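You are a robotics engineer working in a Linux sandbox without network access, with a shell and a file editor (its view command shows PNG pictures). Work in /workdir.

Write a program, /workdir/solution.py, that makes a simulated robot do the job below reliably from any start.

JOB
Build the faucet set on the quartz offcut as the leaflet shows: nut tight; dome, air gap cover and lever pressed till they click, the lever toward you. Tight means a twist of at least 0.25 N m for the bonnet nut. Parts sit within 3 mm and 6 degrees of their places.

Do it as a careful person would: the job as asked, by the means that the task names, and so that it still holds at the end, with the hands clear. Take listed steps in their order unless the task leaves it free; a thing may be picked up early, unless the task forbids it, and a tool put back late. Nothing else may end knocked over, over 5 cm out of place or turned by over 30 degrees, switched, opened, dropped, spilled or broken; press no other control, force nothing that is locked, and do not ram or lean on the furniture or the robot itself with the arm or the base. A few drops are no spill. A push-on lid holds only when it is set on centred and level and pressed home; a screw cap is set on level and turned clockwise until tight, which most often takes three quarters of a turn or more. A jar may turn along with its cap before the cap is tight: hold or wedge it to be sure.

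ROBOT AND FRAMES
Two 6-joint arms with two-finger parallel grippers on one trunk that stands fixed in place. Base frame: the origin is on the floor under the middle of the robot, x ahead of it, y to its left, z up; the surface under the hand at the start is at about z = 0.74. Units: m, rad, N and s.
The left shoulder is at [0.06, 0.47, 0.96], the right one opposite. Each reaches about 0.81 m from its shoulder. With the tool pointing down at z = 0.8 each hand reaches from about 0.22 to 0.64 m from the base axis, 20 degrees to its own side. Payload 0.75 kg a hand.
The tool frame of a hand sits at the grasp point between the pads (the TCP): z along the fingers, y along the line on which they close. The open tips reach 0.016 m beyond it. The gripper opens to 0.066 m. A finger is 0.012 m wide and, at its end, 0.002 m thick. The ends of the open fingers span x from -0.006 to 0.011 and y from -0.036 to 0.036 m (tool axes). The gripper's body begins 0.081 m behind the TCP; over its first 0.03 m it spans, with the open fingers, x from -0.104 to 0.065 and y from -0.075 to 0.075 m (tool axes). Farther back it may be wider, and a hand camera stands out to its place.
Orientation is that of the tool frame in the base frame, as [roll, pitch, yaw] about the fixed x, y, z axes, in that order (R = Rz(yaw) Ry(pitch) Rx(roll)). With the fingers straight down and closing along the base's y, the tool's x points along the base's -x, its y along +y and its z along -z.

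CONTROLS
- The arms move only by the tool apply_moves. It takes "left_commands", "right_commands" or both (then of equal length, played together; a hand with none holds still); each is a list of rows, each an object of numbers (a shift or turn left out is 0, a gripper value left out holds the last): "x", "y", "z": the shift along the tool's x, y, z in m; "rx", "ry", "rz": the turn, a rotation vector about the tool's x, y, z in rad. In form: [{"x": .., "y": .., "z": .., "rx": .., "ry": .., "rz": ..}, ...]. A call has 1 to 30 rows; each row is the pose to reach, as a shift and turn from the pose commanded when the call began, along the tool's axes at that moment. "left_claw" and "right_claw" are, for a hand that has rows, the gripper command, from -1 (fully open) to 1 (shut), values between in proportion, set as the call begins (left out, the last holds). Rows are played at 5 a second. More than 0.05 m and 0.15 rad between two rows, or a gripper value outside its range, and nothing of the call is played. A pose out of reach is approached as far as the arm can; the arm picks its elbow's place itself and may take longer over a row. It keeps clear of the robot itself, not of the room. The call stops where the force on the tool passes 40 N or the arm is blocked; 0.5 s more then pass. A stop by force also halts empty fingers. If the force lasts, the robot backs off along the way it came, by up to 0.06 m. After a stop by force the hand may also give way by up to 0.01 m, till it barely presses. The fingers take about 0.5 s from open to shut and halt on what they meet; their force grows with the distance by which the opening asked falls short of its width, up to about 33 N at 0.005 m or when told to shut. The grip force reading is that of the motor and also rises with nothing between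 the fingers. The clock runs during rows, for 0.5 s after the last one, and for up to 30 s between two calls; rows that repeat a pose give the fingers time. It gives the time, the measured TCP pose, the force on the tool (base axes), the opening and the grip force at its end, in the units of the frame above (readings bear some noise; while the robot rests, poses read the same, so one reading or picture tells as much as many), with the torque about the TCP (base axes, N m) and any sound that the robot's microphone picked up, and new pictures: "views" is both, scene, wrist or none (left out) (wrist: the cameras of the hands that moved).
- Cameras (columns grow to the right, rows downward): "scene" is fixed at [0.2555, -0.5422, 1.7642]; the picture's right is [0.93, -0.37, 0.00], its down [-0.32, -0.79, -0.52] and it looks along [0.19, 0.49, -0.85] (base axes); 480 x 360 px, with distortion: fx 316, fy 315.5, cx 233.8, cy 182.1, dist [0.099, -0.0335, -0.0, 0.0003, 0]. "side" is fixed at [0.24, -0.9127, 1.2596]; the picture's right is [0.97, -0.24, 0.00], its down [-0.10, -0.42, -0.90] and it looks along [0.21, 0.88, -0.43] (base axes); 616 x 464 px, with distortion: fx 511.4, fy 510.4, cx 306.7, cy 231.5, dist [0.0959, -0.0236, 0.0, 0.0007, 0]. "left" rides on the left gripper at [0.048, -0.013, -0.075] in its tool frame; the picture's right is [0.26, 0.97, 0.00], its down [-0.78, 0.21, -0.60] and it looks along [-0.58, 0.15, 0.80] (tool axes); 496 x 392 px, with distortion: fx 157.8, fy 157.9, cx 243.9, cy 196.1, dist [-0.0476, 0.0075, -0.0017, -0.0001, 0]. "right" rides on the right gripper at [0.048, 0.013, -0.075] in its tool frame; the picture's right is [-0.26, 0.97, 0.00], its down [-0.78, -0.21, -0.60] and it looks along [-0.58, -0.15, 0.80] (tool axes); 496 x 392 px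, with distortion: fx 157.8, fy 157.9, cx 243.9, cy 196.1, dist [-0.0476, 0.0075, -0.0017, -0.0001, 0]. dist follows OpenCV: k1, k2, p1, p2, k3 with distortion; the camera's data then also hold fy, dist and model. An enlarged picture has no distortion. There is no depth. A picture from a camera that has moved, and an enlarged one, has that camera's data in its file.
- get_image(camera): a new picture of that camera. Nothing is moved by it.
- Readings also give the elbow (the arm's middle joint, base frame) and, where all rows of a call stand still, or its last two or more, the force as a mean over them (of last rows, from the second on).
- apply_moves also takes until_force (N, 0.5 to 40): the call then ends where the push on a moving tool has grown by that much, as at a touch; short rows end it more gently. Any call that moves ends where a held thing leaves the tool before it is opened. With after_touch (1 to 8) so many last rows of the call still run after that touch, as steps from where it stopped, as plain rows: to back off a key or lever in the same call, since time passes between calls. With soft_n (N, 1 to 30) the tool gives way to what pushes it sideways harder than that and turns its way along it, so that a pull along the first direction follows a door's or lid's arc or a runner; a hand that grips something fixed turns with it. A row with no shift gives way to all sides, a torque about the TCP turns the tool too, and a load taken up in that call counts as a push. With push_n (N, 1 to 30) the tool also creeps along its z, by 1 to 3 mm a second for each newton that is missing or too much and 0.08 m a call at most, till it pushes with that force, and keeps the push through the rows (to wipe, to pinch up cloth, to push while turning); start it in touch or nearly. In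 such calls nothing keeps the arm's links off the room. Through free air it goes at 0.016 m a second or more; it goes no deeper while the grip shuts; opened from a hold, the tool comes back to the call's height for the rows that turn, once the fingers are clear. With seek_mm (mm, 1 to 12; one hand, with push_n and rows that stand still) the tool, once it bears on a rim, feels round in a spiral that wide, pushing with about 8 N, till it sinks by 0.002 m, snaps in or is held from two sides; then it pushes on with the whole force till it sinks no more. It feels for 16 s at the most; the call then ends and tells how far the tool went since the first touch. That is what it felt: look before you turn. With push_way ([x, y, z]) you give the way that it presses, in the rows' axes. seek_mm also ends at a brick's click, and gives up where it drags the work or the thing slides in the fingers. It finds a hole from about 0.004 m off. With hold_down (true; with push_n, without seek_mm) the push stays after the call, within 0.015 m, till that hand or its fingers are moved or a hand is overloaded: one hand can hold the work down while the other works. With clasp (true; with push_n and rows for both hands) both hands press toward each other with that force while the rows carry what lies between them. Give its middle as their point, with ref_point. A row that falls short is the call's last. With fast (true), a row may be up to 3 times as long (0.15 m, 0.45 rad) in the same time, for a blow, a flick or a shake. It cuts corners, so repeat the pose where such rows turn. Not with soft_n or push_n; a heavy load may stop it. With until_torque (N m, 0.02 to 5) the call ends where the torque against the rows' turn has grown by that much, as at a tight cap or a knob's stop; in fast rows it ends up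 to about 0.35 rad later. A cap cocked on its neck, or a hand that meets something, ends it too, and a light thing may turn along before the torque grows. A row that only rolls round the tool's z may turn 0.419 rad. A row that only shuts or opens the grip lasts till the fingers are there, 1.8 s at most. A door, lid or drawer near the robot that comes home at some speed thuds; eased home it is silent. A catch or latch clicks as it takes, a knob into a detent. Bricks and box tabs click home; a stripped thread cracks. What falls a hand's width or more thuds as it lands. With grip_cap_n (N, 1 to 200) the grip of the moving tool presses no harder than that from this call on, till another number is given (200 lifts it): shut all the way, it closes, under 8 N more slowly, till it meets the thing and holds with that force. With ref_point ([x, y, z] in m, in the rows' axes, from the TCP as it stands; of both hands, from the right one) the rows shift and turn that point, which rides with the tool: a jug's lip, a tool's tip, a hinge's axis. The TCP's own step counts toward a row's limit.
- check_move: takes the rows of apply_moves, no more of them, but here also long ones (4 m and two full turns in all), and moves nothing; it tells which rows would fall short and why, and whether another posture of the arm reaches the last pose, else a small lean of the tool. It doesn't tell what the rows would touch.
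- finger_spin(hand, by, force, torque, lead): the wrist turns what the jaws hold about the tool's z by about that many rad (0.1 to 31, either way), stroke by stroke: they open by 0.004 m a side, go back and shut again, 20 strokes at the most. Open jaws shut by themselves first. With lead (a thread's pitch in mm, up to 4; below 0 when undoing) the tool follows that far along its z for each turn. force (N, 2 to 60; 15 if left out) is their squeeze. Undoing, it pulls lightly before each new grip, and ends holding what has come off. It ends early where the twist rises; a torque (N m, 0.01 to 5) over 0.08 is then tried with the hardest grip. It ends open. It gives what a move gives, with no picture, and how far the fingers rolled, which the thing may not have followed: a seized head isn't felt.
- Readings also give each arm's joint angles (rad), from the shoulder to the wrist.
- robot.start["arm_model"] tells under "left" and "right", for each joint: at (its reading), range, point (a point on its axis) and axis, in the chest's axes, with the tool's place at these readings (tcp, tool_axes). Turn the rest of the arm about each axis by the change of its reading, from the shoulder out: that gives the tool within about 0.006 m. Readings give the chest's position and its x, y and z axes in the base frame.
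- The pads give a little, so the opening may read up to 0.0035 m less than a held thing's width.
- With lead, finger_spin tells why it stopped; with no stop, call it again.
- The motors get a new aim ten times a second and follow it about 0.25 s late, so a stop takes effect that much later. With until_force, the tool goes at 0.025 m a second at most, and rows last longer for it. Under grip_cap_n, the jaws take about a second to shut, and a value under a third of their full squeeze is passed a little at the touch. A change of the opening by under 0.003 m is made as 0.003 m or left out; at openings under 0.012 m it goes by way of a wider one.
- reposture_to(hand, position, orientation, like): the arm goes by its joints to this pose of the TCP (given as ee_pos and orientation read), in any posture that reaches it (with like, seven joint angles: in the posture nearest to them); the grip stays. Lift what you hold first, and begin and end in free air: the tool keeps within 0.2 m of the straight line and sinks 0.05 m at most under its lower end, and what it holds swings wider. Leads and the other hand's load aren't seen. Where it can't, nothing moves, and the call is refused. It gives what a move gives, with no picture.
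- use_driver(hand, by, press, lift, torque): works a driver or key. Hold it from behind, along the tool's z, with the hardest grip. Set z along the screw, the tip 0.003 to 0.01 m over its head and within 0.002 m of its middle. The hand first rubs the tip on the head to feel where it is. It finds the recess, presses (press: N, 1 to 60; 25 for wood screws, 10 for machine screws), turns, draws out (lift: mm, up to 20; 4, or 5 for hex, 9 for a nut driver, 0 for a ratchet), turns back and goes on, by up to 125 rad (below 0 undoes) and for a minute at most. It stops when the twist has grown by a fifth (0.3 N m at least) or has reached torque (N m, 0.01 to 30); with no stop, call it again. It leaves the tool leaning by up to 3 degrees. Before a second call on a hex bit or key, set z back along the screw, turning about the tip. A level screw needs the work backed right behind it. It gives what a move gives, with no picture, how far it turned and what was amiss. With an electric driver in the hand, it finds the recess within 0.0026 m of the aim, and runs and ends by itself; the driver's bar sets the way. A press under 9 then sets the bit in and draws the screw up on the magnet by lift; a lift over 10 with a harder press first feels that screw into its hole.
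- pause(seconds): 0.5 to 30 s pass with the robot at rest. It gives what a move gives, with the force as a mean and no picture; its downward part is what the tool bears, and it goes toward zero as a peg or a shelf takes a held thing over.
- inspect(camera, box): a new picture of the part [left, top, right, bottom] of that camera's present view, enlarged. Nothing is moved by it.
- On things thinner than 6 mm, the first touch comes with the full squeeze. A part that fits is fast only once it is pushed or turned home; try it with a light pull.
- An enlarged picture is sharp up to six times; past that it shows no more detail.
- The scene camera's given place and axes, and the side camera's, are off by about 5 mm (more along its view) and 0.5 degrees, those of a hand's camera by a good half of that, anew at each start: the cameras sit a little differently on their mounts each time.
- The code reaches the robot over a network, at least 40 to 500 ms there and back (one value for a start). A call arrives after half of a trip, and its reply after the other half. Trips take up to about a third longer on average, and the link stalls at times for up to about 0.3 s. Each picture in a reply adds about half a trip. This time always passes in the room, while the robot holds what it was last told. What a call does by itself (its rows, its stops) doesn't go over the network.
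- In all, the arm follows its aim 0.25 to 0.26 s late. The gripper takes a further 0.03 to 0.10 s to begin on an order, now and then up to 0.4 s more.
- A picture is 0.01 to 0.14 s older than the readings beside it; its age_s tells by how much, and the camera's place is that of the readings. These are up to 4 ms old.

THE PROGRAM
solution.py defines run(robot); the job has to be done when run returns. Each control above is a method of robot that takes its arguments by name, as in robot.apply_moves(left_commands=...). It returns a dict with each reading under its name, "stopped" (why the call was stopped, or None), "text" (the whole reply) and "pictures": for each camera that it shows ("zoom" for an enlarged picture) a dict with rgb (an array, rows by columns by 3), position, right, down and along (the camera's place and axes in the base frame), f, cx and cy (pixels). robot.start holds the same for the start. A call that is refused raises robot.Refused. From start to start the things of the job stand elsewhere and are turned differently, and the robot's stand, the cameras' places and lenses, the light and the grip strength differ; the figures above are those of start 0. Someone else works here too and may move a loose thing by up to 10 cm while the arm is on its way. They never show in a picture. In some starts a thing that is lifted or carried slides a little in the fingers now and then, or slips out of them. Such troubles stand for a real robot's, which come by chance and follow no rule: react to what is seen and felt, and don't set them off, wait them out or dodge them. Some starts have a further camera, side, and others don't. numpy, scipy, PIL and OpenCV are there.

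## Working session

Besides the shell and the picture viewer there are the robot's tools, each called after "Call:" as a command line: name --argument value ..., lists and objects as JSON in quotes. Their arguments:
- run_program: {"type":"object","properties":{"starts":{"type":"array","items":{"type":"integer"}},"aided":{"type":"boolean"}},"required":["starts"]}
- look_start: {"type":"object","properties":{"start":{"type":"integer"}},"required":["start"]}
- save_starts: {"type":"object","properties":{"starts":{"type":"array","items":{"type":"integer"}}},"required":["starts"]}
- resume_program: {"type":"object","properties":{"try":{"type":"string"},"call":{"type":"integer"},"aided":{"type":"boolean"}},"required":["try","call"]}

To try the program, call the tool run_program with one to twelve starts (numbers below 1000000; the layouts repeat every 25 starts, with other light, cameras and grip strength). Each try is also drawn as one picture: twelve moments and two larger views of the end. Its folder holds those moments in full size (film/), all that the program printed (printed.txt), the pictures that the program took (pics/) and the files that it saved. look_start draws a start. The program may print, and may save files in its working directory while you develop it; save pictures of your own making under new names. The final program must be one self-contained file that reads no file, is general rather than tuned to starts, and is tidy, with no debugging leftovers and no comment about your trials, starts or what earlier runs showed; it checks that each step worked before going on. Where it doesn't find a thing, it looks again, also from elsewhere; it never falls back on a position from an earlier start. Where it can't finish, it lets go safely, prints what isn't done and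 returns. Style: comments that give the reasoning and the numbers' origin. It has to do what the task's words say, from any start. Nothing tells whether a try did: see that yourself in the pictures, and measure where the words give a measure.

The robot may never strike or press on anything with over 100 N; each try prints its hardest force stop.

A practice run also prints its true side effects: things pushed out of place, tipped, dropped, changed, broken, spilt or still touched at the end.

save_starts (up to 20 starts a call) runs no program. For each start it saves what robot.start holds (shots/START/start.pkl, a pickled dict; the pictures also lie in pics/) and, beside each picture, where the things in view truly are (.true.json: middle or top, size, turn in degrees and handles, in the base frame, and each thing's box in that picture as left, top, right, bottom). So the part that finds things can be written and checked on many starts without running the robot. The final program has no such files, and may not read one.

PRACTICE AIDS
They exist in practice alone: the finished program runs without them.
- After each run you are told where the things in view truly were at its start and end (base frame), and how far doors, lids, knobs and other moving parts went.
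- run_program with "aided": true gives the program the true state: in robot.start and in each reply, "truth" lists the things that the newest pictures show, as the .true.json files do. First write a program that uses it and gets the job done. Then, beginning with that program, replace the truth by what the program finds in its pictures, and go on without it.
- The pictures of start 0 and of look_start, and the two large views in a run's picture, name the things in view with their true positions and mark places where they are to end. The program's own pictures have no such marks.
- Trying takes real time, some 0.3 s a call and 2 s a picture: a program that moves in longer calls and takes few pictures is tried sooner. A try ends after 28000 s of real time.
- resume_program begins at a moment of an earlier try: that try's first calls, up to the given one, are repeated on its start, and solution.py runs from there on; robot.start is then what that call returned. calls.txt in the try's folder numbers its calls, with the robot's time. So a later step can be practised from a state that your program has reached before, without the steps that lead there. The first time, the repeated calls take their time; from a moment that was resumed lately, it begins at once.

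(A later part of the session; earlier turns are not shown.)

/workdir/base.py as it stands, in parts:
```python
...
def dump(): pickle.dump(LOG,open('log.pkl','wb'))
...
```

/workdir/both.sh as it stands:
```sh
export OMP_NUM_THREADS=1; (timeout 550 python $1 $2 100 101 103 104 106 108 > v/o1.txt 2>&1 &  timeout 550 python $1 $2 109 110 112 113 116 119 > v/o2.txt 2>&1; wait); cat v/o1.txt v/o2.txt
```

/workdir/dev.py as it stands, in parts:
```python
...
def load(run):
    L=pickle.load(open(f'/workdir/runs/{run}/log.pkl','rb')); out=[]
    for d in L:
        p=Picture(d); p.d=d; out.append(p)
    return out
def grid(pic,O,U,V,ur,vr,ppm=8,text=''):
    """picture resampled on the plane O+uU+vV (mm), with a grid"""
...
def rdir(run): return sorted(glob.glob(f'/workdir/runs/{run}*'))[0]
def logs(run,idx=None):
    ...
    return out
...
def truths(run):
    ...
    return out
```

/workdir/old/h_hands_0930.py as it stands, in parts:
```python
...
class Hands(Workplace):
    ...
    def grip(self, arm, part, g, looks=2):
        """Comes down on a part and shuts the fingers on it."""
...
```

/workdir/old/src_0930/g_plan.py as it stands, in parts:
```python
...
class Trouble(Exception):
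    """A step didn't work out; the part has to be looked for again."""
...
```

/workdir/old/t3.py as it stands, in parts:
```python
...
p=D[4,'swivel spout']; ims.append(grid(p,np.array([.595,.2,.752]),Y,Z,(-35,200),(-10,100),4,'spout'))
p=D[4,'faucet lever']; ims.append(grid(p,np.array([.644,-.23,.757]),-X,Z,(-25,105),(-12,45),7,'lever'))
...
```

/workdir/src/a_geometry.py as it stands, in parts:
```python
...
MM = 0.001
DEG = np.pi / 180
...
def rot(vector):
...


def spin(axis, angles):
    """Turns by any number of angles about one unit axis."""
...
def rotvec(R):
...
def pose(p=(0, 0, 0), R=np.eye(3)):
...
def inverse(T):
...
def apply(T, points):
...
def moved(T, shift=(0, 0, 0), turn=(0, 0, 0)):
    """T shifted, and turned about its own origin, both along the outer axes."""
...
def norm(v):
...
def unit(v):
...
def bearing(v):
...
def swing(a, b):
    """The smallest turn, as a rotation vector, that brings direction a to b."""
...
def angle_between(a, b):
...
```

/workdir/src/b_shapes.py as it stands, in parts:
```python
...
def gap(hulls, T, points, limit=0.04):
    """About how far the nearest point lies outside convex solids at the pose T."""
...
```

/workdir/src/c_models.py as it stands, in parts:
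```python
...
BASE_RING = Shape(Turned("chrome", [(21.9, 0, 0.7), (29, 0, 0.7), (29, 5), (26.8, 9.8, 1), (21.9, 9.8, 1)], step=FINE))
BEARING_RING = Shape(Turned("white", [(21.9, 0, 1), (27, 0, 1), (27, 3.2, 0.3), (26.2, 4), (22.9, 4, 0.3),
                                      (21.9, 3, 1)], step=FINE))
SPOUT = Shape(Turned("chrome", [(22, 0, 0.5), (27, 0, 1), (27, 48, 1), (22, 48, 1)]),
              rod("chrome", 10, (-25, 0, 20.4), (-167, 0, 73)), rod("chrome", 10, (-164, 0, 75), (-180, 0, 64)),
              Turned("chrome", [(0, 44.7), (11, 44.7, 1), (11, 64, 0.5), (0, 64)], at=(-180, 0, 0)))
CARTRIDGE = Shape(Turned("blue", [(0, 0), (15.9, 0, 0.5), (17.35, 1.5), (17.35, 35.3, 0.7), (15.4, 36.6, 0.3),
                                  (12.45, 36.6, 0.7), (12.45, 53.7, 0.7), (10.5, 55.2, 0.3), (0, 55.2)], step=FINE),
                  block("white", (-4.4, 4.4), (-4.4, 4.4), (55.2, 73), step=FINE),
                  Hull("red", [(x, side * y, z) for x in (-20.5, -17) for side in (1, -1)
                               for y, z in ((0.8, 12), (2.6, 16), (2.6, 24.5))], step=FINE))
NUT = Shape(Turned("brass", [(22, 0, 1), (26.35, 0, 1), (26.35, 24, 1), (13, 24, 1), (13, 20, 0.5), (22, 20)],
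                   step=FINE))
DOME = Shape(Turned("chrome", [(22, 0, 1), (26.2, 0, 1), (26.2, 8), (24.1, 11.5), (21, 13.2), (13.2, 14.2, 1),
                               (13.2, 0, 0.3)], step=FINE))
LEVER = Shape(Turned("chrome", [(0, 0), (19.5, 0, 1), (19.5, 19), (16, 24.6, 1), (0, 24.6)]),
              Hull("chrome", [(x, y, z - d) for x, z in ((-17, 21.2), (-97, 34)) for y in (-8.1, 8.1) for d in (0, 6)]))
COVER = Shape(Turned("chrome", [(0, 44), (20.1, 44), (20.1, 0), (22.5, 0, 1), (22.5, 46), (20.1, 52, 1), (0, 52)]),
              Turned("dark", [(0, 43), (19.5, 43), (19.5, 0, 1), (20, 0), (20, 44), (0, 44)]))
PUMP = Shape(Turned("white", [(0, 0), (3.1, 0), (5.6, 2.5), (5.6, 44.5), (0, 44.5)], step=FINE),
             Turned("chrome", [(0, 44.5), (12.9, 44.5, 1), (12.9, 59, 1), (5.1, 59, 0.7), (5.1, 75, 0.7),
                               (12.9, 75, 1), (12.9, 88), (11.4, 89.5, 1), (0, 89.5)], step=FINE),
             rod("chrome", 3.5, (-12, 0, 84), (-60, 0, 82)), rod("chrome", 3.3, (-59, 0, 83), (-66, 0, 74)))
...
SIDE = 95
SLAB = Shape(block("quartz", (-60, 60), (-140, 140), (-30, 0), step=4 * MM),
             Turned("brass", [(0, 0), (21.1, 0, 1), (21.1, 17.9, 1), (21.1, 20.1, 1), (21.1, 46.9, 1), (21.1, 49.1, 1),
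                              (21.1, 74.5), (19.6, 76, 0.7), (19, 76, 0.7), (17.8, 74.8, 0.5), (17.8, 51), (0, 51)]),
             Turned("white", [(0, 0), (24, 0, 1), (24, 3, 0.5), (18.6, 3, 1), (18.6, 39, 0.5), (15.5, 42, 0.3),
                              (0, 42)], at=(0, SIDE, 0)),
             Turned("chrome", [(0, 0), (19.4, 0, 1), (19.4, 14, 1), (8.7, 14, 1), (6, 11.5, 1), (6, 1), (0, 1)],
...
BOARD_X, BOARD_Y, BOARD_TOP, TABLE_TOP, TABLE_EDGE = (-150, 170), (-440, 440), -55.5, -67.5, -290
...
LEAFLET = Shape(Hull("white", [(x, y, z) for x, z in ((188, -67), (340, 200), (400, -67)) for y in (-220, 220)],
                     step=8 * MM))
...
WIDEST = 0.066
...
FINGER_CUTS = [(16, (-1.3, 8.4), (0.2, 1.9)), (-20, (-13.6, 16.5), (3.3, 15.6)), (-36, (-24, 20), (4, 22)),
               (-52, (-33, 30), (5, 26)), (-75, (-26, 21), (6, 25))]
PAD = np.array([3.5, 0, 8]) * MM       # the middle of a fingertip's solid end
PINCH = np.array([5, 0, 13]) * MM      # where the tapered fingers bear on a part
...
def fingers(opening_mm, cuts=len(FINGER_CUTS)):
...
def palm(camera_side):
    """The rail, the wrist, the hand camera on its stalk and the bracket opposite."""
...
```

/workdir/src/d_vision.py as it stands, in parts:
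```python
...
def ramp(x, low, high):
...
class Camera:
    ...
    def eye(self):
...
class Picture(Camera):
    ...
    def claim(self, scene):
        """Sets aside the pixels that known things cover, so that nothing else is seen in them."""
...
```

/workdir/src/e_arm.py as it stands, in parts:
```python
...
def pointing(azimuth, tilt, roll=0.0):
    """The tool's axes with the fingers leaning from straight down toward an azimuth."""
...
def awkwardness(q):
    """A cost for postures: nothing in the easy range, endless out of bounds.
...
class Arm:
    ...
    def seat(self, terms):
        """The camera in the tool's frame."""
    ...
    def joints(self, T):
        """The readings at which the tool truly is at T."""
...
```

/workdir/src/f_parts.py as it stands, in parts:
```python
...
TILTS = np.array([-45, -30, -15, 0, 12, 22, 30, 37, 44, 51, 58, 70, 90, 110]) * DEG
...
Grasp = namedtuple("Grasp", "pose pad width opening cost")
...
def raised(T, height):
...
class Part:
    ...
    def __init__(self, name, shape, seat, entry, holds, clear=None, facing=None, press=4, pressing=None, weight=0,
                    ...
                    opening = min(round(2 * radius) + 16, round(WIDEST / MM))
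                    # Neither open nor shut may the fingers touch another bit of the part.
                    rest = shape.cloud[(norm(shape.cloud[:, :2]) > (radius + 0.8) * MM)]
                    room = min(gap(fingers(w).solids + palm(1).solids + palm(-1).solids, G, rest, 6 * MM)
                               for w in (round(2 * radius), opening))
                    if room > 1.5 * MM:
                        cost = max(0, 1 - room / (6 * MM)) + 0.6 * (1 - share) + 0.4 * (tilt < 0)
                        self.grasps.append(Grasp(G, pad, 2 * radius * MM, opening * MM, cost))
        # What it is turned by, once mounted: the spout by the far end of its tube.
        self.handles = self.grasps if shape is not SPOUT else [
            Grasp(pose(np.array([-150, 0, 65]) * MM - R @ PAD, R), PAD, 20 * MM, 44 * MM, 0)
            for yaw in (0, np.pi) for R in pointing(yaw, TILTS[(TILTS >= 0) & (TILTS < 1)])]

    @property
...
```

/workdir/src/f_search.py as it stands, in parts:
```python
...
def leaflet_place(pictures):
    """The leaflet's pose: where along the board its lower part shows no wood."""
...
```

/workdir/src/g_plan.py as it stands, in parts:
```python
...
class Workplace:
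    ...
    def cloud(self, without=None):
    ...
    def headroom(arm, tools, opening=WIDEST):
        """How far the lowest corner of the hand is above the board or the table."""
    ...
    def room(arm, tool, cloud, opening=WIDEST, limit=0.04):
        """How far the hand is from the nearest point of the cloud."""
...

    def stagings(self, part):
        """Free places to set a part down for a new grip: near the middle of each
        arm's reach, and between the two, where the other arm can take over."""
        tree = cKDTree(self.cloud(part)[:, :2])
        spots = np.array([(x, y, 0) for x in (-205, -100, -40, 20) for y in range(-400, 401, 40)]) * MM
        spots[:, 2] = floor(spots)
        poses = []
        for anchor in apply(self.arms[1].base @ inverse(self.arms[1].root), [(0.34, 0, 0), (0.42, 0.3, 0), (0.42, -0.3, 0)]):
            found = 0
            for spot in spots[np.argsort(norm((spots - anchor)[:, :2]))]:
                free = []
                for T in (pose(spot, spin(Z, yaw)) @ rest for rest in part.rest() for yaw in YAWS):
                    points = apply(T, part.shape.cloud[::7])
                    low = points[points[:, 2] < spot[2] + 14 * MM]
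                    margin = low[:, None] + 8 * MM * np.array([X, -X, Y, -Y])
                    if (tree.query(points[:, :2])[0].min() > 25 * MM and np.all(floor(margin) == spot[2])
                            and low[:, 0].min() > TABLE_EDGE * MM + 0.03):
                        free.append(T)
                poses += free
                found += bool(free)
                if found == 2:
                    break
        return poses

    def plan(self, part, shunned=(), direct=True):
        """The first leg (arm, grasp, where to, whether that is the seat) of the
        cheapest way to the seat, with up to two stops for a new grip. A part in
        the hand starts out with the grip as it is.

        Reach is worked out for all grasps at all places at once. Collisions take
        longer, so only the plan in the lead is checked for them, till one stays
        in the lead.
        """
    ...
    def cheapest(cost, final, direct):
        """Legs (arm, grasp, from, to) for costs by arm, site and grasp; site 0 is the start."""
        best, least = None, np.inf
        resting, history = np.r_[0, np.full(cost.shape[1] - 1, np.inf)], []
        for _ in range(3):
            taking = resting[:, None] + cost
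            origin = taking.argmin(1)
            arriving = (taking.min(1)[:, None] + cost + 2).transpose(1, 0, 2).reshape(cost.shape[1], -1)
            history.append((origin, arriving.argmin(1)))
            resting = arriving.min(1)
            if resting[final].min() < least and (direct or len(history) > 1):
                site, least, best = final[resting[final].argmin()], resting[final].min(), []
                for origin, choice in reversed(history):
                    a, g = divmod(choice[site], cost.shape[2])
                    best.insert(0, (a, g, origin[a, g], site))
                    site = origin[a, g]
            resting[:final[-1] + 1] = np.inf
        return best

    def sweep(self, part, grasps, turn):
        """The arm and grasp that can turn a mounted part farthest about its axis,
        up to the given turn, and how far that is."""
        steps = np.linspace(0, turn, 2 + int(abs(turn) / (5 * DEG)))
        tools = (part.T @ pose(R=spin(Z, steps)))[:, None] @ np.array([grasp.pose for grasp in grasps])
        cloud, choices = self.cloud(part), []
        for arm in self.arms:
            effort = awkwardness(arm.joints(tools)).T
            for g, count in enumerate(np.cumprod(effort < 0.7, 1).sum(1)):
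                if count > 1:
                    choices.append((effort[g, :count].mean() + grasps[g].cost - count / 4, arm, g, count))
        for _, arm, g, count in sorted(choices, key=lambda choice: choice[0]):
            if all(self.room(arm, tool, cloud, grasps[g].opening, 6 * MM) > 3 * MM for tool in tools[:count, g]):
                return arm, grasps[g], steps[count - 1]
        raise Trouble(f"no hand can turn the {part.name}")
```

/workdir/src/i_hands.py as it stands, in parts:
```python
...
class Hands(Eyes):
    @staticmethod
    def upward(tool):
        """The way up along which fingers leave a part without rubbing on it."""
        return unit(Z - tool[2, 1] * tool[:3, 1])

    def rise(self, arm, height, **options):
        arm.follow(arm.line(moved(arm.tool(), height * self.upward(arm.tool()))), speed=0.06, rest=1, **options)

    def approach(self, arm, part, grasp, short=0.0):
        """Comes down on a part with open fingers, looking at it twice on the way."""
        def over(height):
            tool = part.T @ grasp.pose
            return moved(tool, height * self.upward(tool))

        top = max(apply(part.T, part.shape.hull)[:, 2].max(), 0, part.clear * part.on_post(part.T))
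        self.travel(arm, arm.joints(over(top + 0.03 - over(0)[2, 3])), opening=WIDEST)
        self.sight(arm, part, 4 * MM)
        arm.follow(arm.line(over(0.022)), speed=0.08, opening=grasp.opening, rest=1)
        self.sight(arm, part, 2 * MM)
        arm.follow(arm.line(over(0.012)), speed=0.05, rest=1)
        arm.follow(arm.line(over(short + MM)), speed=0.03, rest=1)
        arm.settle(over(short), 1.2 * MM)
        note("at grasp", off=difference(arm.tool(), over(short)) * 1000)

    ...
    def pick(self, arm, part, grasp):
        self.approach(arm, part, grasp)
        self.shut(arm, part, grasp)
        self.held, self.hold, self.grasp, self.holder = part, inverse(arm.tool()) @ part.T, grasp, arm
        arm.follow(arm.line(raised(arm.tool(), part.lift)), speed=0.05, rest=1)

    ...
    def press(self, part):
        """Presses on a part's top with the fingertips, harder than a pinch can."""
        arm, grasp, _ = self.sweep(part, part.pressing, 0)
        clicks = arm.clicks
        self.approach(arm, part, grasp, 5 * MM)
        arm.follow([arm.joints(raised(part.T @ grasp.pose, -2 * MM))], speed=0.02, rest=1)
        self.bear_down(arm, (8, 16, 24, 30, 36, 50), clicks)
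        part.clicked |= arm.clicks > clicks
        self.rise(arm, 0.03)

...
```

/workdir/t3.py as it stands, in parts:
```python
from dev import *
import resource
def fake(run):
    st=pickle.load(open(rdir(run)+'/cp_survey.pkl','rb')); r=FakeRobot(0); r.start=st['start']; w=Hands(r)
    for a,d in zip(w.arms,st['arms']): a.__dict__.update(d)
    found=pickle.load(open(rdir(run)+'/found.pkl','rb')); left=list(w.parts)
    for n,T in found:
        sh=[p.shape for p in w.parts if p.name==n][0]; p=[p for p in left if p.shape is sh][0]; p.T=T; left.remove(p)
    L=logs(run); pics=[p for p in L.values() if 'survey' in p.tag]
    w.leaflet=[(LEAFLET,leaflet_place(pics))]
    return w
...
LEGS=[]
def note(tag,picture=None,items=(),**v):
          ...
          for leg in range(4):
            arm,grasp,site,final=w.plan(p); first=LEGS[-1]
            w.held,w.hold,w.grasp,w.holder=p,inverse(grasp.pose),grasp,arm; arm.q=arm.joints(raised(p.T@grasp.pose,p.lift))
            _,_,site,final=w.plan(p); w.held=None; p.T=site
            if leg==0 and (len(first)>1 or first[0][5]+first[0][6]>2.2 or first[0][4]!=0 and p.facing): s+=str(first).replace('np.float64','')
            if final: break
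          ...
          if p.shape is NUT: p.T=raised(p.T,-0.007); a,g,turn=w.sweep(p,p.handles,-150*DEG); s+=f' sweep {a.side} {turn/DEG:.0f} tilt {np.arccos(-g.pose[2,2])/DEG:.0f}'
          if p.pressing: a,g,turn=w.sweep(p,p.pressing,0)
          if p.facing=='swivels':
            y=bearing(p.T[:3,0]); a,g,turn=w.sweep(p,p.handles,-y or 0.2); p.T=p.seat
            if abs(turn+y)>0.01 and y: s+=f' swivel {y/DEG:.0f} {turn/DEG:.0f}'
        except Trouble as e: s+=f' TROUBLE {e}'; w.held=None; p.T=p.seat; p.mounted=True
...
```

```bash
cd /workdir; python - <<'E'
def sub(path, old, new):
    s=open(path).read(); assert s.count(old)==1,(path,old,s.count(old)); open(path,'w').write(s.replace(old,new))
sub('src/f_parts.py','''        # What it is turned by, once mounted: the spout by the far end of its tube.
        self.handles = self.grasps if shape is not SPOUT else [
            Grasp(pose(np.array([-150, 0, 65]) * MM - R @ PAD, R), PAD, 20 * MM, 44 * MM, 0)
            for yaw in (0, np.pi) for R in pointing(yaw, TILTS[(TILTS >= 0) & (TILTS < 1)])]
''','''        # Once mounted, the spout is best turned by the far end of its tube.
        tube = [Grasp(pose(np.array([-150, 0, 65]) * MM - R @ PAD, R), PAD, 20 * MM, 44 * MM, -0.5)
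                for yaw in (0, np.pi) for R in pointing(yaw, TILTS[(TILTS >= 0) & (TILTS < 1)])]
        self.handles = self.grasps + tube * (shape is SPOUT)
''')
E
cat > t4.py <<'E'
from t3 import *
import dev
def why(run,name):
    w=fake(rdir('014_start'+run).split('/')[-1]); k=[p.name for p in w.parts].index(name); p=w.parts[k]
    for q in w.parts[:k]: q.T=q.seat; q.mounted=True
    print(run,name,'middle',(p.middle*1000).round(),'tilt',np.arccos(p.T[2,2])/DEG,'yaw',bearing(p.T[:3,0])/DEG,'bottom',(apply(p.T,p.shape.hull)[:,2].min()*1000).round(1),'truth',truths(rdir('014_start'+run).split('/')[-1])[name]['c']*1000,'leaf',w.leaflet[0][1][1,3])
    poses=np.array([g.pose for g in p.grasps]); tools=p.T@poses; cloud=w.cloud(p)
    for arm in w.arms:
        aw=awkwardness(arm.joints(tools)); aw2=awkwardness(arm.joints(raised(tools,p.lift))); ok=np.flatnonzero(np.isfinite(aw+aw2))
        hr=w.headroom(arm,tools[ok],max(g.opening for g in p.grasps))
        rm=np.array([min(w.room(arm,raised(tools[g],h),cloud,p.grasps[g].opening,6*MM) for h in (0,.015,.035)) for g in ok])
        print('  ',arm.side,'reach',len(ok),'headroom ok',(hr>-0.7*MM).sum(),'best',(hr.max()*1000).round(1) if len(ok) else None,'room ok',(rm>-.5*MM).sum(),'both',((hr>-0.7*MM)&(rm>-.5*MM)).sum(),'stagings',len(w.stagings(p)))
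    try:
        arm,grasp,site,final=w.plan(p); print('  ',LEGS[-1])
        w.held,w.hold,w.grasp,w.holder=p,inverse(grasp.pose),grasp,arm; arm.q=arm.joints(raised(p.T@grasp.pose,p.lift)); _,_,site,final=w.plan(p); print('  ',LEGS[-1]); w.held=None; p.T=site
        if not final: w.plan(p); print('  ',LEGS[-1])
    except Trouble as e: print('  ',e)
for a in sys.argv[1:]: why(*a.split(':'))
E
timeout 550 python t4.py 103:spout 113:spout 108:dome "104:soap pump" 116:lever "113:air gap cover" 109:spout 2>&1 | sed 's/np.float64//g' | cut -c1-250
```

```text
103 spout middle [162. 280. -38.] tilt 11.185601667524262 yaw -24.24256303228437 bottom -68.5 truth [159.  282.  -36.5] leaf -0.025
   left reach 0 headroom ok 0 best None room ok 0 both 0 stagings 19
   right reach 0 headroom ok 0 best None room ok 0 both 0 stagings 19
   no grip brings the spout to its seat
113 spout middle [166. 246. -25.] tilt 1.430402067935751 yaw 10.850934466785919 bottom -68.9 truth [163.  246.  -23.5] leaf -0.025
   left reach 0 headroom ok 0 best None room ok 0 both 0 stagings 22
   right reach 0 headroom ok 0 best None room ok 0 both 0 stagings 22
   no grip brings the spout to its seat
108 dome middle [-115. -427.  -60.] tilt 6.14896089832875 yaw -151.1033658162361 bottom -70.0 truth [-115.  -426.   -48.5] leaf -0.105
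   left reach 0 headroom ok 0 best None room ok 0 both 0 stagings 144
   right reach 204 headroom ok 0 best -9.1 room ok 202 both 0 stagings 144
   no grip brings the dome to its seat
104 soap pump middle [ 142. -291.  -46.] tilt 94.96029000992445 yaw 119.81651874734796 bottom -58.7 truth [ 141.  -289.   -50.5] leaf -0.025
   left reach 0 headroom ok 0 best None room ok 0 both 0 stagings 112
   right reach 3 headroom ok 1 best 1.1 room ok 1 both 0 stagings 112
   no grip brings the soap pump to its seat
116 lever middle [ 126. -141.  -36.] tilt 3.1458114397407377 yaw 99.3106302264999 bottom -56.3 truth [ 126.  -141.   -37.5] leaf -0.025
   left reach 0 headroom ok 0 best None room ok 0 both 0 stagings 73
   right reach 1 headroom ok 1 best 6.4 room ok 0 both 0 stagings 73
   no grip brings the lever to its seat
113 air gap cover middle [ 215. -277.  -43.] tilt 84.38323307745246 yaw 39.52216789099035 bottom -67.5 truth [ 212.  -277.   -45.5] leaf -0.025
   left reach 0 headroom ok 0 best None room ok 0 both 0 stagings 144
   right reach 0 headroom ok 0 best None room ok 0 both 0 stagings 144
   no grip brings the air gap cover to its seat
109 spout middle [102. 362. -37.] tilt 20.36982359192857 yaw 166.27086990169033 bottom -72.4 truth [104.  361.  -34.5] leaf -0.025
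   left reach 113 headroom ok 107 best 41.7 room ok 73 both 73 stagings 23
   right reach 0 headroom ok 0 best None room ok 0 both 0 stagings 23
   [('left', 31, 31, [-205.0, 170.0], 90, (13.5), (14.1)), ('right', 26, 21, [0.0, 0.0], 0, (0.8), (0.5))]
   [('left', 31, 31, [-205.0, 170.0], 90, (0.0), (14.1)), ('right', 26, 21, [0.0, 0.0], 0, (0.8), (0.5))]
   [('right', 26, 21, [0.0, 0.0], 0, (1.1), (0.5))]
```

```bash
cd /workdir; cat > src/f_parts.py <<'E'


# ----------------------------------------------------------------------------
# The parts: where they go and how they can be held
# ----------------------------------------------------------------------------

YAWS = np.arange(-165, 181, 15) * DEG
TILTS = np.array([-45, -30, -15, 0, 12, 22, 30, 37, 44, 51, 58, 70, 90, 110]) * DEG
TIP_CORNERS = np.array([(x, 0, FINGER_CUTS[0][0]) for x in FINGER_CUTS[0][1]]) * MM

# A way to hold a part: the tool's pose in the part's frame, the spot between
# the fingers that is put on the part, the widths shut and open, a cost, and
# whether it is firm enough to fit the part with.
Grasp = namedtuple("Grasp", "pose pad width opening cost firm", defaults=[True])
# A round stretch of a part that the fingers can close on.
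Band = namedtuple("Band", "centre axis radius")


def floor(points):
    """The height of the board or the table under each point."""
    x, y = points[..., 0] / MM, points[..., 1] / MM
    on_board = (x > BOARD_X[0]) & (x < BOARD_X[1]) & (y > BOARD_Y[0]) & (y < BOARD_Y[1])
    return np.where(on_board, BOARD_TOP, TABLE_TOP) * MM


def raised(T, height):
    return moved(T, np.asarray(height)[..., None] * Z)


def overreach(poses):
    """How high a part has to be let go for the fingertips to stay 1 mm above its seat."""
    lowest = (poses[..., 2, :3] @ TIP_CORNERS.T).min(-1) + poses[..., 2, 3]
    return np.where(lowest < -0.1 * MM, MM - lowest, 0)


def band(centre, axis, radius):
    return Band(np.array(centre) * MM, unit(axis), radius * MM)


def grasps_on(shape, band, R, pad, cost, firm=True, spare=16):
    """The grasp with the tool's axes R on a band, as a list: empty if the hand,
    open or shut, would touch another bit of the part."""
    G, width = pose(band.centre - R @ pad, R), round(2 * band.radius / MM)
    opening = min(width + spare, round(WIDEST / MM))
    rest = shape.cloud[norm(np.cross(shape.cloud - band.centre, band.axis)) > band.radius + 0.8 * MM]
    room = min(gap(palm(1).solids + palm(-1).solids, G, shape.cloud, 6 * MM),
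               *(gap(fingers(w).solids, G, rest, 6 * MM) for w in (width, opening)))
    return [Grasp(G, pad, 2 * band.radius, opening * MM, cost + 1 - room / (6 * MM), firm)] * (room > 1.5 * MM)


class Part:
    """A loose part. Lengths are given in mm.

    seat: its origin's place in the finished set.
    entry, clear: the heights of its origin at which it meets what it fits on,
        and at which it passes over everything there.
    holds: bands round its axis, as (height, radius, how far the fingertips may
        reach below the part's bottom).
    limbs: further bands, good enough to carry or turn it by.
    facing: "keyed" if it goes on one way round only, "swivels" if it can be
        turned afterward; a round part has none.
    press: the push (N) that the hand gives it before letting go.
    top: for a part that clicks, its top's height and the opening with which
        both fingertips land on that top.
    weight, centre: about what it weighs (N), and where.
    """

    def __init__(self, name, shape, seat, entry, holds, clear=None, limbs=(), facing=None, press=4, top=None, weight=0,
                 centre=(0, 0, 0)):
        self.name, self.shape, self.facing, self.press = name, shape, facing, press
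        self.seat, self.entry, self.clear = pose(np.array(seat) * MM), entry * MM, (clear or entry) * MM
        self.weight, self.centre = weight, np.array(centre) * MM
        self.bands = [band((0, 0, height), Z, radius) for height, radius, _ in holds] + list(limbs)
        self.T, self.sure, self.mounted, self.clicked = None, False, False, False

        self.grasps = []
        for hold, (height, _, under) in zip(self.bands, holds):
            for tilt in TILTS:
                # The grip's middle lies between the fingertip's lowest corner
                # and the pad's middle, as far up as the room below allows.
                corner = TIP_CORNERS[0] + ramp(tilt, -0.1, 0.1) * (TIP_CORNERS[1] - TIP_CORNERS[0])
                depth = (corner - PAD) @ [np.sin(tilt), 0, np.cos(tilt)]
                share = min(1, (height + under) * MM / max(depth, 1e-6))
                for R in pointing(YAWS, tilt):
                    self.grasps += grasps_on(shape, hold, R, corner + share * (PAD - corner), 0.6 * (1 - share) + 0.4 * (tilt < 0))
        # Once mounted, the spout is best turned by the far end of its tube.
        self.handles = self.grasps + [grasp for yaw in (0, np.pi) for R in pointing(yaw, TILTS) if shape is SPOUT
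                                      for grasp in grasps_on(shape, limbs[-1], R, PAD, -0.5, spare=24)]
        self.presses = [grasp for tilt in TILTS[5:10] for R in pointing(YAWS, tilt) if top
                        for grasp in grasps_on(shape, band((0, 0, top[0]), Z, top[1] / 2), R, TIP_CORNERS[1] + 3 * MM * R[2], 0, spare=0)]

    @property
    def middle(self):
        return apply(self.T, self.shape.middle)

    @property
    def lift(self):
        """How far it has to rise to be off any stand that it may be on."""
        if self.on_post(self.T):
            return max(self.clear + 12 * MM - self.T[2, 3], 0.01)
        return 0.05 if self.shape is SPOUT else 0.03

    def on_post(self, T):
        """Whether, at the pose T, it is upright over its seat."""
        return norm((T - self.seat)[:2, 3]) < 8 * MM and T[2, 2] > np.cos(20 * DEG) and T[2, 3] > self.seat[2, 3] - 0.01

    def rests(self):
        """The ways it stands or lies by itself on a flat top: poses over the origin."""
        turns = {SPOUT: [rot(-15.2 * DEG * Y)], PUMP: [rot(side * 98 * DEG * X) for side in (1, -1)]}.get(self.shape, [np.eye(3)])
        if self.shape in (CARTRIDGE, COVER) and abs(self.T[2, 2]) < 0.5:      # it may also stay on the side it lies on
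            turns.append(rot(swing(self.T[:3, 2], self.T[:3, 2] * [1, 1, 0])) @ self.T[:3, :3])
        return [pose(-np.r_[(R @ self.shape.middle)[:2], (self.shape.hull @ R[2]).min()], R) for R in turns]


def kit():
    """The parts in the leaflet's order."""
    thin = [(2, 27, 4), (2, 27, 0)]
    tube = [band((x, 0, 11.1 - 0.37 * x), (1, 0, -0.37), 10) for x in (-55, -68, -82, -145)]
    handle = [band((x, 0, 15.5 - 0.16 * x), (1, 0, -0.16), 8.1) for x in (-35, -55, -75)]
    return [
        Part("base ring", BASE_RING, (0, 0, 0), 76, [(4, 29, 3), (4, 29, -0.5)]),
        Part("lower bearing ring", BEARING_RING, (0, 0, 9.8), 76, thin),
        Part("spout", SPOUT, (0, 0, 13.8), 76, [(45, 27, 0)], limbs=tube, facing="swivels", press=15, weight=2,
             centre=(-65, 0, 38)),
        Part("upper bearing ring", BEARING_RING, (0, 0, 61.8), 76, thin),
        Part("cartridge", CARTRIDGE, (0, 0, 51), 76, [(49, 12.45, 0), (28, 17.35, 0)], facing="keyed", press=12,
             weight=0.4, centre=(0, 0, 28)),
        Part("nut", NUT, (0, 0, 74), 86, [(16, 26.35, 0)], clear=124),
        Part("dome", DOME, (0, 0, 90.5), 106, [(6, 26.2, -1)], clear=124, press=24, top=(14, 33)),
        Part("lever", LEVER, (0, 0, 105), 124, [(16, 19.5, -2)], limbs=handle, facing="keyed", press=24, top=(24.6, 16),
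             weight=0.8, centre=(-18, 0, 17)),
        Part("air gap cover", COVER, (0, SIDE, 3), 42, [(40, 22.5, 0), (30, 22.5, 0)], press=24, top=(52, 16),
             weight=0.5, centre=(0, 0, 30)),
        Part("soap pump", PUMP, (0, -SIDE, -30.5), 14, [(84, 12.9, 0), (55, 12.9, 0)], limbs=[band((0, 0, 35), Z, 5.6)],
             facing="swivels", press=10, weight=0.5, centre=(-3, 0, 62))]
E
python - <<'E'
g='/workdir/src/g_plan.py'; s=open(g).read()
s=s.replace('for rest in part.rest() for','for rest in part.rests() for')
a=s.index('    def plan(self'); b=s.index('    @staticmethod\n    def cheapest')
s=s[:a]+'''    def efforts(self, arm, tools, rise, opening):
        """The awkwardness of tool poses and of lifting from them; endless where
        the hand would be in the table."""
        effort = np.full(len(tools), np.inf)
        for rows in np.array_split(np.flatnonzero(tools[:, 2, 2] < 0.2), 1 + len(tools) // 3000):
            effort[rows] = awkwardness(arm.joints(tools[rows]))
            rows = rows[np.isfinite(effort[rows])]
            effort[rows] = (effort[rows] + awkwardness(arm.joints(raised(tools[rows], rise[rows])))) / 2
            effort[rows[self.headroom(arm, tools[rows], opening) < -0.7 * MM]] = np.inf
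        return effort + 0.4 * angle_between(tools[:, :3, 2], -Z) ** 2

    def makeshifts(self, part):
        """Grasps for a part that lies badly, far off or hemmed in: on any of its
        bands and up to 22 degrees askew. They only serve to fetch it."""
        R = pointing(*(grid.ravel() for grid in np.meshgrid(YAWS, TILTS[4:11], np.arange(-90, 91, 15) * DEG)))
        cloud, grasps = self.cloud(part), []
        cloud = cloud[norm(cloud - part.middle) < 0.3]
        for hold in part.bands * bool(part.weight):
            askew = np.abs(R[:, :, 1] @ part.T[:3, :3] @ hold.axis)
            for pad in PAD, PINCH:
                tools, opening = pose(apply(part.T, hold.centre) - R @ pad, R), min(2 * hold.radius + 0.012, WIDEST)
                for arm in self.arms:
                    cost = self.efforts(arm, tools, np.full(len(R), part.lift), opening) + 8 * askew ** 2 + 4 * R[:, 2, 1] ** 2
                    good = (grasp for k in np.argsort(cost) if cost[k] < np.inf and askew[k] < 0.38
                            and self.room(arm, tools[k], cloud, opening, 6 * MM) > MM
                            for grasp in grasps_on(part.shape, hold, part.T[:3, :3].T @ R[k], pad, 1.5 + 16 * askew[k] ** 2, False, 12))
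                    grasps += islice(good, 12)
        return grasps

    def plan(self, part, shunned=(), direct=True):
        """The first leg (arm, grasp, where to, whether that is the seat) of the
        cheapest way to the seat, with up to two stops for a new grip. A part in
        the hand starts out with the grip as it is."""
        grasps = part.grasps + ([self.grasp._replace(pose=inverse(self.hold))] if self.held else [])
        cost, leg = self.search(part, grasps, [], shunned, direct)
        # A leg costs 2, so a stop can only pay against a dearer plan.
        if cost > 4.5:
            grasps = grasps if self.held else grasps + self.makeshifts(part)
            cost, leg = self.search(part, grasps, self.stagings(part), shunned, direct)
        if leg is None:
            raise Trouble(f"no grip brings the {part.name} to its seat")
        return leg

    def search(self, part, grasps, stagings, shunned, direct):
        """Reach is worked out for all grasps at all sites at once. Collisions take
        longer, so only the plan in the lead is checked for them, till one stays
        in the lead."""
        poses, pads, widths, openings, costs, firm = map(np.array, zip(*grasps))
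        yaws = [0] if part.facing == "keyed" else YAWS
        sites = np.array([self.holder.tool() @ self.hold if self.held else part.T]
                         + [part.seat @ pose(R=spin(Z, yaw)) for yaw in yaws] + stagings)
        final = np.arange(1, 1 + len(yaws))
        rise = np.full(len(sites), part.lift)
        rise[final] = part.clear - part.seat[2, 3] + 12 * MM
        drop = overreach(poses) * firm * (np.arange(len(sites)) > 0)[:, None]
        # Round parts give the same tool pose many times over; each is judged once.
        keys = (sites.swapaxes(1, 2) @ np.sin(np.arange(16) ** 2).reshape(4, 4)).reshape(-1, 16) @ poses.reshape(-1, 16).T
        _, first, same = np.unique((keys + drop).round(7), return_index=True, return_inverse=True)
        same = same.reshape(keys.shape)

        def tools(k):
            s, g = divmod(first[k], len(grasps))
            return raised(sites[s] @ poses[g], drop[s, g])

        chunks = np.array_split(np.arange(len(first)), 1 + len(first) // 10000)
        cost = np.array([np.concatenate([self.efforts(arm, tools(k), rise[first[k] // len(grasps)], openings.max())
                                         for k in chunks])[same] for arm in self.arms]) + costs / 2
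        # A pinch hardly resists turning about the line between the fingertips.
        offset = part.centre - (poses[:, :3, :3] @ pads[..., None])[..., 0] - poses[:, :3, 3]
        cost += (part.weight * (sites[:, 2, :3] @ np.cross(poses[:, :3, 1], offset).T) / 0.015) ** 2
        cost[:, final] += np.where(firm, 0, np.inf)
        if part.facing == "swivels":
            cost[:, final] += (0.6 * (np.abs(yaws) > 0.01) + 0.6 * np.abs(yaws))[:, None]
        starts = sites[0] @ poses
        cost[:, 0] += 4 * starts[:, 2, 1] ** 2       # the fingers come down best when they close level
        for arm, tool in shunned:
            cost[self.arms.index(arm), 0] += 1.5 * (norm(rotvec(inverse(starts) @ tool)) < 20 * DEG)
        checked = set()
        if self.held:
            a = self.arms.index(self.holder)
            cost[:, 0] = np.inf
            cost[a, 0, -1] = 0
            checked.add((a, same[0, -1]))

        # What the part will rest on is left out: the fingertips are meant to come close to it.
        cloud = self.cloud(part)
        aside = norm(cloud[:, :2] - part.seat[:2, 3])
        tree = cKDTree(cloud[(aside > 0.035) & (cloud[:, 2] > MM)])
        cloud = cloud[(aside > 0.05) | (cloud[:, 2] > max(part.seat[2, 3], 0) + MM)]
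        for s in final:
            cost[:, s] += np.inf if tree.query(apply(sites[s], part.shape.cloud))[0].min() < 8 * MM else 0

        while True:
            total, legs = self.cheapest(cost, final, direct)
            fresh = {(a, same[s, g]): g for a, g, *ends in legs for s in ends if (a, same[s, g]) not in checked}
            if not legs:
                return total, None
            if not fresh:
                note("   plan", legs=[(self.arms[a].side, "" if firm[g] else "makeshift", int(np.arccos(-(sites[s0] @ poses[g])[2, 2]) / DEG), int(np.arccos(-(sites[s1] @ poses[g])[2, 2]) / DEG), (sites[s1][:2, 3] * 1000).round().tolist(), int(bearing(sites[s1][:3, 0]) / DEG), round(cost[a, s0, g], 1), round(cost[a, s1, g], 1)) for a, g, s0, s1 in legs])
                a, g, _, s = legs[0]
                return total, (self.arms[a], grasps[g], sites[s], s in final)
            for (a, k), g in fresh.items():
                near = cloud[norm(cloud - apply(tools(k), -0.08 * Z)) < 0.2]
                room = min(self.room(self.arms[a], raised(tools(k), h), near, w, 6 * MM)
                           for h, w in ((0, widths[g]), (0, openings[g]), (0.015, openings[g]), (0.035, openings[g])))
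                cost[a, same == k] += np.inf if room < -0.5 * MM else 3 * (1 - room / (6 * MM)) ** 2
            checked |= set(fresh)

'''+s[b:]
s=s.replace('"""Legs (arm, grasp, from, to) for costs by arm, site and grasp; site 0 is the start."""\n        best, least = None, np.inf','"""The least cost and its legs (arm, grasp, from, to), for costs by arm, site and grasp; site 0 is the start."""\n        best, least = [], np.inf')
s=s.replace('''            resting[:final[-1] + 1] = np.inf
        return best''','''            resting[:final[-1] + 1] = np.inf
        return least, best''')
s=s.replace('np.cumprod(effort < 0.7, 1)','np.cumprod(effort < 0.9, 1)')
open(g,'w').write(s)
h='/workdir/src/i_hands.py'; s=open(h).read().replace('part.pressing','part.presses').replace('self.approach(arm, part, grasp, 5 * MM)','self.approach(arm, part, grasp)').replace('raised(part.T @ grasp.pose, -2 * MM)','raised(part.T @ grasp.pose, -5 * MM)')
s=s.replace('def approach(self, arm, part, grasp, short=0.0)','def approach(self, arm, part, grasp)').replace('over(short + MM)','over(MM)').replace('over(short)','over(0)')
open(h,'w').write(s)
p='/workdir/src/f_parts.py'; s=open(p).read().replace('TIP_CORNERS[1] + 3 * MM * R[2], 0, spare=0)','TIP_CORNERS[1], 0, spare=0)').replace('band((0, 0, top[0]), Z, top[1] / 2)','band((0, 0, top[0] + 4), Z, top[1] / 2)')
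open(p,'w').write(s)
s=open(h).read().replace('raised(part.T @ grasp.pose, -5 * MM)','raised(part.T @ grasp.pose, -6 * MM)'); open(h,'w').write(s)
E
sed -i 's/p\.pressing/p.presses/g; s/first\[0\]\[5\]+first\[0\]\[6\]>2.2 or first\[0\]\[4\]!=0/first[0][6]+first[0][7]>2.6 or first[0][5]!=0/' t3.py
python - <<'E'
s=open('/workdir/t3.py').read()
s=s.replace("y=bearing(p.T[:3,0]); a,g,turn=w.sweep(p,p.handles,-y or 0.2); p.T=p.seat\n            if abs(turn+y)>0.01 and y: s+=f' swivel {y/DEG:.0f} {turn/DEG:.0f}'","""
            for _ in range(4):
                y=bearing(p.T[:3,0]); a,g,turn=w.sweep(p,p.handles,-y if abs(y)>0.01 else 0.1)
                if abs(y)<0.01: break
                s+=f' swivel {turn/DEG:.0f}'; p.T=p.T@pose(R=spin(Z,turn))""").replace("arm,grasp,site,final=w.plan(p); first","LEGS.clear(); arm,grasp,site,final=w.plan(p); first")
s=s.replace("L=logs(run); pics=[p for p in L.values() if 'survey' in p.tag]\n    w.leaflet=[(LEAFLET,leaflet_place(pics))]","""if not os.path.exists(rdir(run)+'/leaf.pkl'):
        L=logs(run); pics=[p for p in L.values() if 'survey' in p.tag]
        for p in pics: p.scene+=[(SLAB,np.eye(4))]; p.claim(p.scene)
        pickle.dump(leaflet_place(pics),open(rdir(run)+'/leaf.pkl','wb'))
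    w.leaflet=[(LEAFLET,pickle.load(open(rdir(run)+'/leaf.pkl','rb')))]""").replace('import resource','import resource,os')
open('/workdir/t3.py','w').write(s)
E
bash both.sh t3.py 2>&1 | sed "s/'', //g; s/\.0,/,/g" | cut -c1-230
```

```text
Traceback (most recent call last):
  File "/workdir/t3.py", line 23, in <module>
    w=fake(run); print(run)
  File "/workdir/t3.py", line 4, in fake
    st=pickle.load(open(rdir(run)+'/cp_survey.pkl','rb')); r=FakeRobot(0); r.start=st['start']; w=Hands(r)
                                                                                                  ~~~~~^^^
  File "/workdir/src/g_plan.py", line 12, in __init__
    self.parts = kit()
                 ~~~^^
  File "/workdir/src/f_parts.py", line 123, in kit
    Part("spout", SPOUT, (0, 0, 13.8), 76, [(45, 27, 0)], limbs=tube, facing="swivels", press=15, weight=2,
    ~~~~^^^^^^^^^^^^^^^^^^^^^^^^^^^^^^^^^^^^^^^^^^^^^^^^^^^^^^^^^^^^^^^^^^^^^^^^^^^^^^^^^^^^^^^^^^^^^^^^^^^
  File "/workdir/src/f_parts.py", line 85, in __init__
    self.grasps += grasps_on(shape, hold, R, corner + share * (PAD - corner), 0.6 * (1 - share) + 0.4 * (tilt < 0))
                   ~~~~~~~~~^^^^^^^^^^^^^^^^^^^^^^^^^^^^^^^^^^^^^^^^^^^^^^^^^^^^^^^^^^^^^^^^^^^^^^^^^^^^^^^^^^^^^^^
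  File "/workdir/src/f_parts.py", line 48, in grasps_on
    return [Grasp(G, pad, 2 * band.radius, opening * MM, cost + 1 - room / (6 * MM), firm)] * (room > 1.5 * MM)
           ~~~~~~~~~~~~~~~~~~~~~~~~~~~~~~~~~~~~~~~~~~~~~~~~~~~~~~~~~~~~~~~~~~~~~~~~~~~~~~~~~^~~~~~~~~~~~~~~~~~~
TypeError: can't multiply sequence by non-int of type 'numpy.bool'
Traceback (most recent call last):
  File "/workdir/t3.py", line 23, in <module>
    w=fake(run); print(run)
  File "/workdir/t3.py", line 4, in fake
    st=pickle.load(open(rdir(run)+'/cp_survey.pkl','rb')); r=FakeRobot(0); r.start=st['start']; w=Hands(r)
                                                                                                  ~~~~~^^^
  File "/workdir/src/g_plan.py", line 12, in __init__
    self.parts = kit()
                 ~~~^^
  File "/workdir/src/f_parts.py", line 123, in kit
    Part("spout", SPOUT, (0, 0, 13.8), 76, [(45, 27, 0)], limbs=tube, facing="swivels", press=15, weight=2,
    ~~~~^^^^^^^^^^^^^^^^^^^^^^^^^^^^^^^^^^^^^^^^^^^^^^^^^^^^^^^^^^^^^^^^^^^^^^^^^^^^^^^^^^^^^^^^^^^^^^^^^^^
  File "/workdir/src/f_parts.py", line 85, in __init__
    self.grasps += grasps_on(shape, hold, R, corner + share * (PAD - corner), 0.6 * (1 - share) + 0.4 * (tilt < 0))
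                   ~~~~~~~~~^^^^^^^^^^^^^^^^^^^^^^^^^^^^^^^^^^^^^^^^^^^^^^^^^^^^^^^^^^^^^^^^^^^^^^^^^^^^^^^^^^^^^^^
  File "/workdir/src/f_parts.py", line 48, in grasps_on
    return [Grasp(G, pad, 2 * band.radius, opening * MM, cost + 1 - room / (6 * MM), firm)] * (room > 1.5 * MM)
           ~~~~~~~~~~~~~~~~~~~~~~~~~~~~~~~~~~~~~~~~~~~~~~~~~~~~~~~~~~~~~~~~~~~~~~~~~~~~~~~~~^~~~~~~~~~~~~~~~~~~
TypeError: can't multiply sequence by non-int of type 'numpy.bool'
```

```bash
cd /workdir; python - <<'E'
p='/workdir/src/f_parts.py'; s=open(p).read()
s=s.replace('''    return [Grasp(G, pad, 2 * band.radius, opening * MM, cost + 1 - room / (6 * MM), firm)] * (room > 1.5 * MM)''','''    return [Grasp(G, pad, 2 * band.radius, opening * MM, cost + 1 - room / (6 * MM), firm)] if room > 1.5 * MM else []''')
open(p,'w').write(s)
E
bash both.sh t3.py 2>&1 | sed "s/'', //g; s/\.0,/,/g" | cut -c1-230
```

```text
014_start100
  spout legs=1 2s [('left', 47, 44, [0, 0.0], -119, (1.1), (2.5))] swivel 96 swivel 24
  nut legs=1 0s  sweep right -97 tilt 44
  lever legs=1 1s [('right', 33, 29, [0, 0.0], 0, (1.2), (1.6))]
  air gap cover legs=2 11s [('right', 30, 29, [-205, 80.0], -14, (0.1), (0.2)), ('left', 21, 21, [0, 95.0], -59, (0.1), (0.4))]
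  soap pump legs=1 5s [('right', 23, 70, [0, -95.0], 105, (0.4), (3.3))] swivel -105
  MB 396
014_start101
  lower bearing ring legs=2 2s [('left', 9, 11, [-205, 120.0], -165, (0.9), (0.1)), ('right', 21, 21, [0, 0.0], -165, (0.2), (0.3))]
  spout legs=2 3s [('left', 31, 26, [-228, 33.0], -105, (0.8), (0.4)), ('right', 46, 44, [0, 0.0], 0, (0.6), (0.7))]
  upper bearing ring legs=2 2s [('left', 13, 11, [-205, 120.0], -165, (0.9), (0.1)), ('right', 29, 29, [0, 0.0], -165, (0.2), (0.2))]
  nut legs=1 0s  sweep right -116 tilt 37
  lever legs=2 1s [('right', 21, 21, [-195, -237.0], -75, (0.7), (0.8)), ('right', 29, 29, [0, 0.0], 0, (1.0), (1.0))]
  soap pump legs=4 17s [('right', 15, 12, [-233, -204.0], 180, (0.5), (0.1)), ('right', 105, 37, [0, -95.0], 0, (0.4), (0.3))] swivel -107 swivel 24 swivel 133 swivel -141
  MB 403
014_start103
  spout legs=2 4s [('left', 'makeshift', 30, 33, [-228, -87.0], -105, (1.3), (1.0)), ('right', 52, 51, [0, 0.0], 0, (0.7), (0.7))]
  nut legs=1 0s  sweep right -97 tilt 44
  lever legs=2 1s [('right', 25, 21, [-110, -317.0], -105, (1.0), (0.8)), ('right', 37, 37, [0, 0.0], 0, (1.2), (1.2))]
  air gap cover legs=2 11s [('right', 11, 11, [-205, 80.0], -75, (0.0), (0.1)), ('left', 21, 21, [0, 95.0], -135, (0.1), (0.4))]
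  soap pump legs=1 3s [('right', 28, 70, [0, -95.0], 90, (0.6), (3.1))] swivel -90
  MB 420
014_start104
  spout legs=1 2s [('left', 44, 44, [0, 0.0], -119, (0.6), (2.4))] swivel 96 swivel 24
  cartridge legs=3 9s [('right', 14, 14, [-78, -309.0], 36, (0.3), (0.0)), ('right', 115, 58, [0, 0.0], 0, (0.3), (1.1))]
  nut legs=1 0s  sweep right -97 tilt 44
  lever legs=1 1s [('right', 38, 37, [0, 0.0], 0, (1.5), (1.3))]
  air gap cover legs=2 9s [('right', 12, 11, [-205, 80.0], 45, (0.0), (0.0)), ('left', 21, 21, [0, 95.0], -14, (0.1), (0.4))]
  soap pump legs=2 8s [('right', 'makeshift', 21, 27, [-72, -236.0], 0, (2.0), (1.1)), ('right', 27, 70, [0, -95.0], 90, (0.1), (3.1))] swivel -90
  MB 420
014_start106
  spout legs=1 2s [('left', 36, 37, [0, 0.0], -119, (0.6), (2.4))] swivel 106 swivel 14
  cartridge legs=2 4s [('right', 3, 2, [-169, -123.0], -93, (0.0), (0.0)), ('left', 40, 51, [0, 0.0], 0, (0.7), (0.5))]
  nut legs=1 0s  sweep left -116 tilt 44
  lever legs=2 2s [('right', 23, 21, [-186, -114.0], -59, (0.8), (0.8)), ('left', 37, 37, [0, 0.0], 0, (2.6), (1.6))]
  air gap cover legs=2 10s [('right', 0, 0, [-205, -80.0], -150, (0.0), (0.0)), ('left', 11, 11, [0, 95.0], -135, (0.0), (0.4))]
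  soap pump legs=2 9s [('right', 18, 12, [-169, -118.0], -105, (0.1), (0.1)), ('right', 27, 70, [0, -95.0], 90, (0.1), (3.0))] swivel -90
  MB 425
014_start108
  spout legs=1 2s [('left', 46, 37, [0, 0.0], 29, (2.1), (1.6))] swivel -30
  nut legs=1 0s  sweep right -102 tilt 44
  dome legs=1 0s  TROUBLE no grip brings the dome to its seat
  air gap cover legs=2 11s [('right', 12, 11, [-205, 80.0], 75, (0.0), (0.0)), ('left', 21, 21, [0, 95.0], 14, (0.1), (0.4))]
  soap pump legs=2 8s [('right', 9, 18, [-128, -324.0], 180, (0.1), (0.1)), ('right', 27, 70, [0, -95.0], 90, (0.1), (3.1))] swivel -90
  MB 425
014_start109
  lower bearing ring legs=2 2s [('left', 8, 11, [-205, 120.0], -90, (0.8), (0.1)), ('right', 11, 11, [0, 0.0], -165, (0.1), (0.2))]
  spout legs=2 4s [('left', 'makeshift', 12, 16, [-205, 170.0], 90, (2.0), (1.4)), ('right', 26, 21, [0, 0.0], 0, (0.8), (0.5))]
  upper bearing ring legs=1 1s [('left', 57, 58, [0, 0.0], 0, (1.6), (1.1))]
  nut legs=1 0s  sweep right -145 tilt 37
  soap pump legs=2 10s [('right', 4, 7, [-169, 82.0], -105, (0.1), (0.1)), ('right', 27, 70, [0, -95.0], 90, (0.1), (3.4))] swivel -90
  MB 395
014_start110
  nut legs=1 0s  sweep right -97 tilt 44
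  lever legs=1 1s [('right', 30, 29, [0, 0.0], 0, (1.1), (1.6))]
  air gap cover legs=2 12s [('right', 4, 4, [-179, -78.0], -85, (0.0), (0.0)), ('left', 36, 58, [0, 95.0], -105, (0.2), (0.7))]
  soap pump legs=1 4s [('right', 23, 70, [0, -95.0], 90, (0.1), (3.1))] swivel -90
  MB 419
014_start112
  spout legs=1 2s [('left', 42, 37, [0, 0.0], -119, (1.4), (2.4))] swivel 106 swivel 14
  nut legs=1 0s  sweep left -116 tilt 44
  lever legs=2 2s [('right', 29, 29, [-186, -114.0], -59, (1.1), (1.1)), ('left', 37, 37, [0, 0.0], 0, (2.7), (1.7))]
  air gap cover legs=2 10s [('right', 1, 0, [-205, -80.0], 150, (0.0), (0.0)), ('left', 11, 11, [0, 95.0], -165, (0.0), (0.4))]
  soap pump legs=1 4s [('right', 35, 58, [0, -95.0], 90, (1.0), (3.4))] swivel -90
  MB 419
014_start113
  spout legs=2 4s [('left', 'makeshift', 37, 50, [-205, -90.0], -90, (2.5), (1.4)), ('right', 52, 51, [0, 0.0], 0, (0.7), (0.7))]
  nut legs=1 0s  sweep right -97 tilt 44
  lever legs=1 1s [('right', 36, 37, [0, 0.0], 0, (1.7), (1.4))]
  air gap cover legs=4 36s [('right', 'makeshift', 44, 38, [-118, -338.0], 134, (5.0), (1.9)), ('left', 80, 29, [0, 95.0], 75, (0.3), (0.7))]
  MB 420
014_start116
  lower bearing ring legs=2 2s [('left', 1, 0, [-205, 120.0], -165, (0.8), (0.1)), ('right', 11, 11, [0, 0.0], -165, (0.1), (0.2))]
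  spout legs=2 3s [('left', 42, 46, [-205, 30.0], -90, (1.0), (0.6)), ('right', 26, 21, [0, 0.0], 0, (0.4), (0.5))]
  upper bearing ring legs=1 2s [('left', 57, 58, [0, 0.0], 29, (1.7), (1.3))]
  nut legs=1 0s  sweep right -145 tilt 37
  lever legs=2 2s [('right', 'makeshift', 22, 24, [-186, 154.0], 59, (2.0), (1.5)), ('right', 21, 21, [0, 0.0], 0, (0.9), (0.9))]
  soap pump legs=2 9s [('right', 2, 7, [-169, 82.0], -105, (0.1), (0.1)), ('right', 27, 70, [0, -95.0], 90, (0.1), (3.4))] swivel -90
  MB 420
014_start119
  spout legs=2 3s [('left', 19, 15, [-228, -47.0], -105, (0.8), (0.3)), ('right', 52, 51, [0, 0.0], 0, (0.7), (0.7))]
  cartridge legs=2 11s [('right', 44, 44, [-205, -78.0], 90, (0.5), (0.5)), ('right', 37, 37, [0, 0.0], 0, (0.4), (0.4))]
  nut legs=1 0s  sweep right -97 tilt 44
  lever legs=2 1s [('right', 21, 21, [-110, -317.0], -105, (0.8), (0.8)), ('right', 37, 37, [0, 0.0], 0, (1.2), (1.2))]
  air gap cover legs=2 11s [('right', 11, 11, [-205, 80.0], -165, (0.0), (0.1)), ('left', 21, 21, [0, 95.0], -119, (0.1), (0.4))]
  soap pump legs=1 4s [('right', 21, 70, [0, -95.0], 105, (0.2), (3.3))] swivel -105
  MB 420
```

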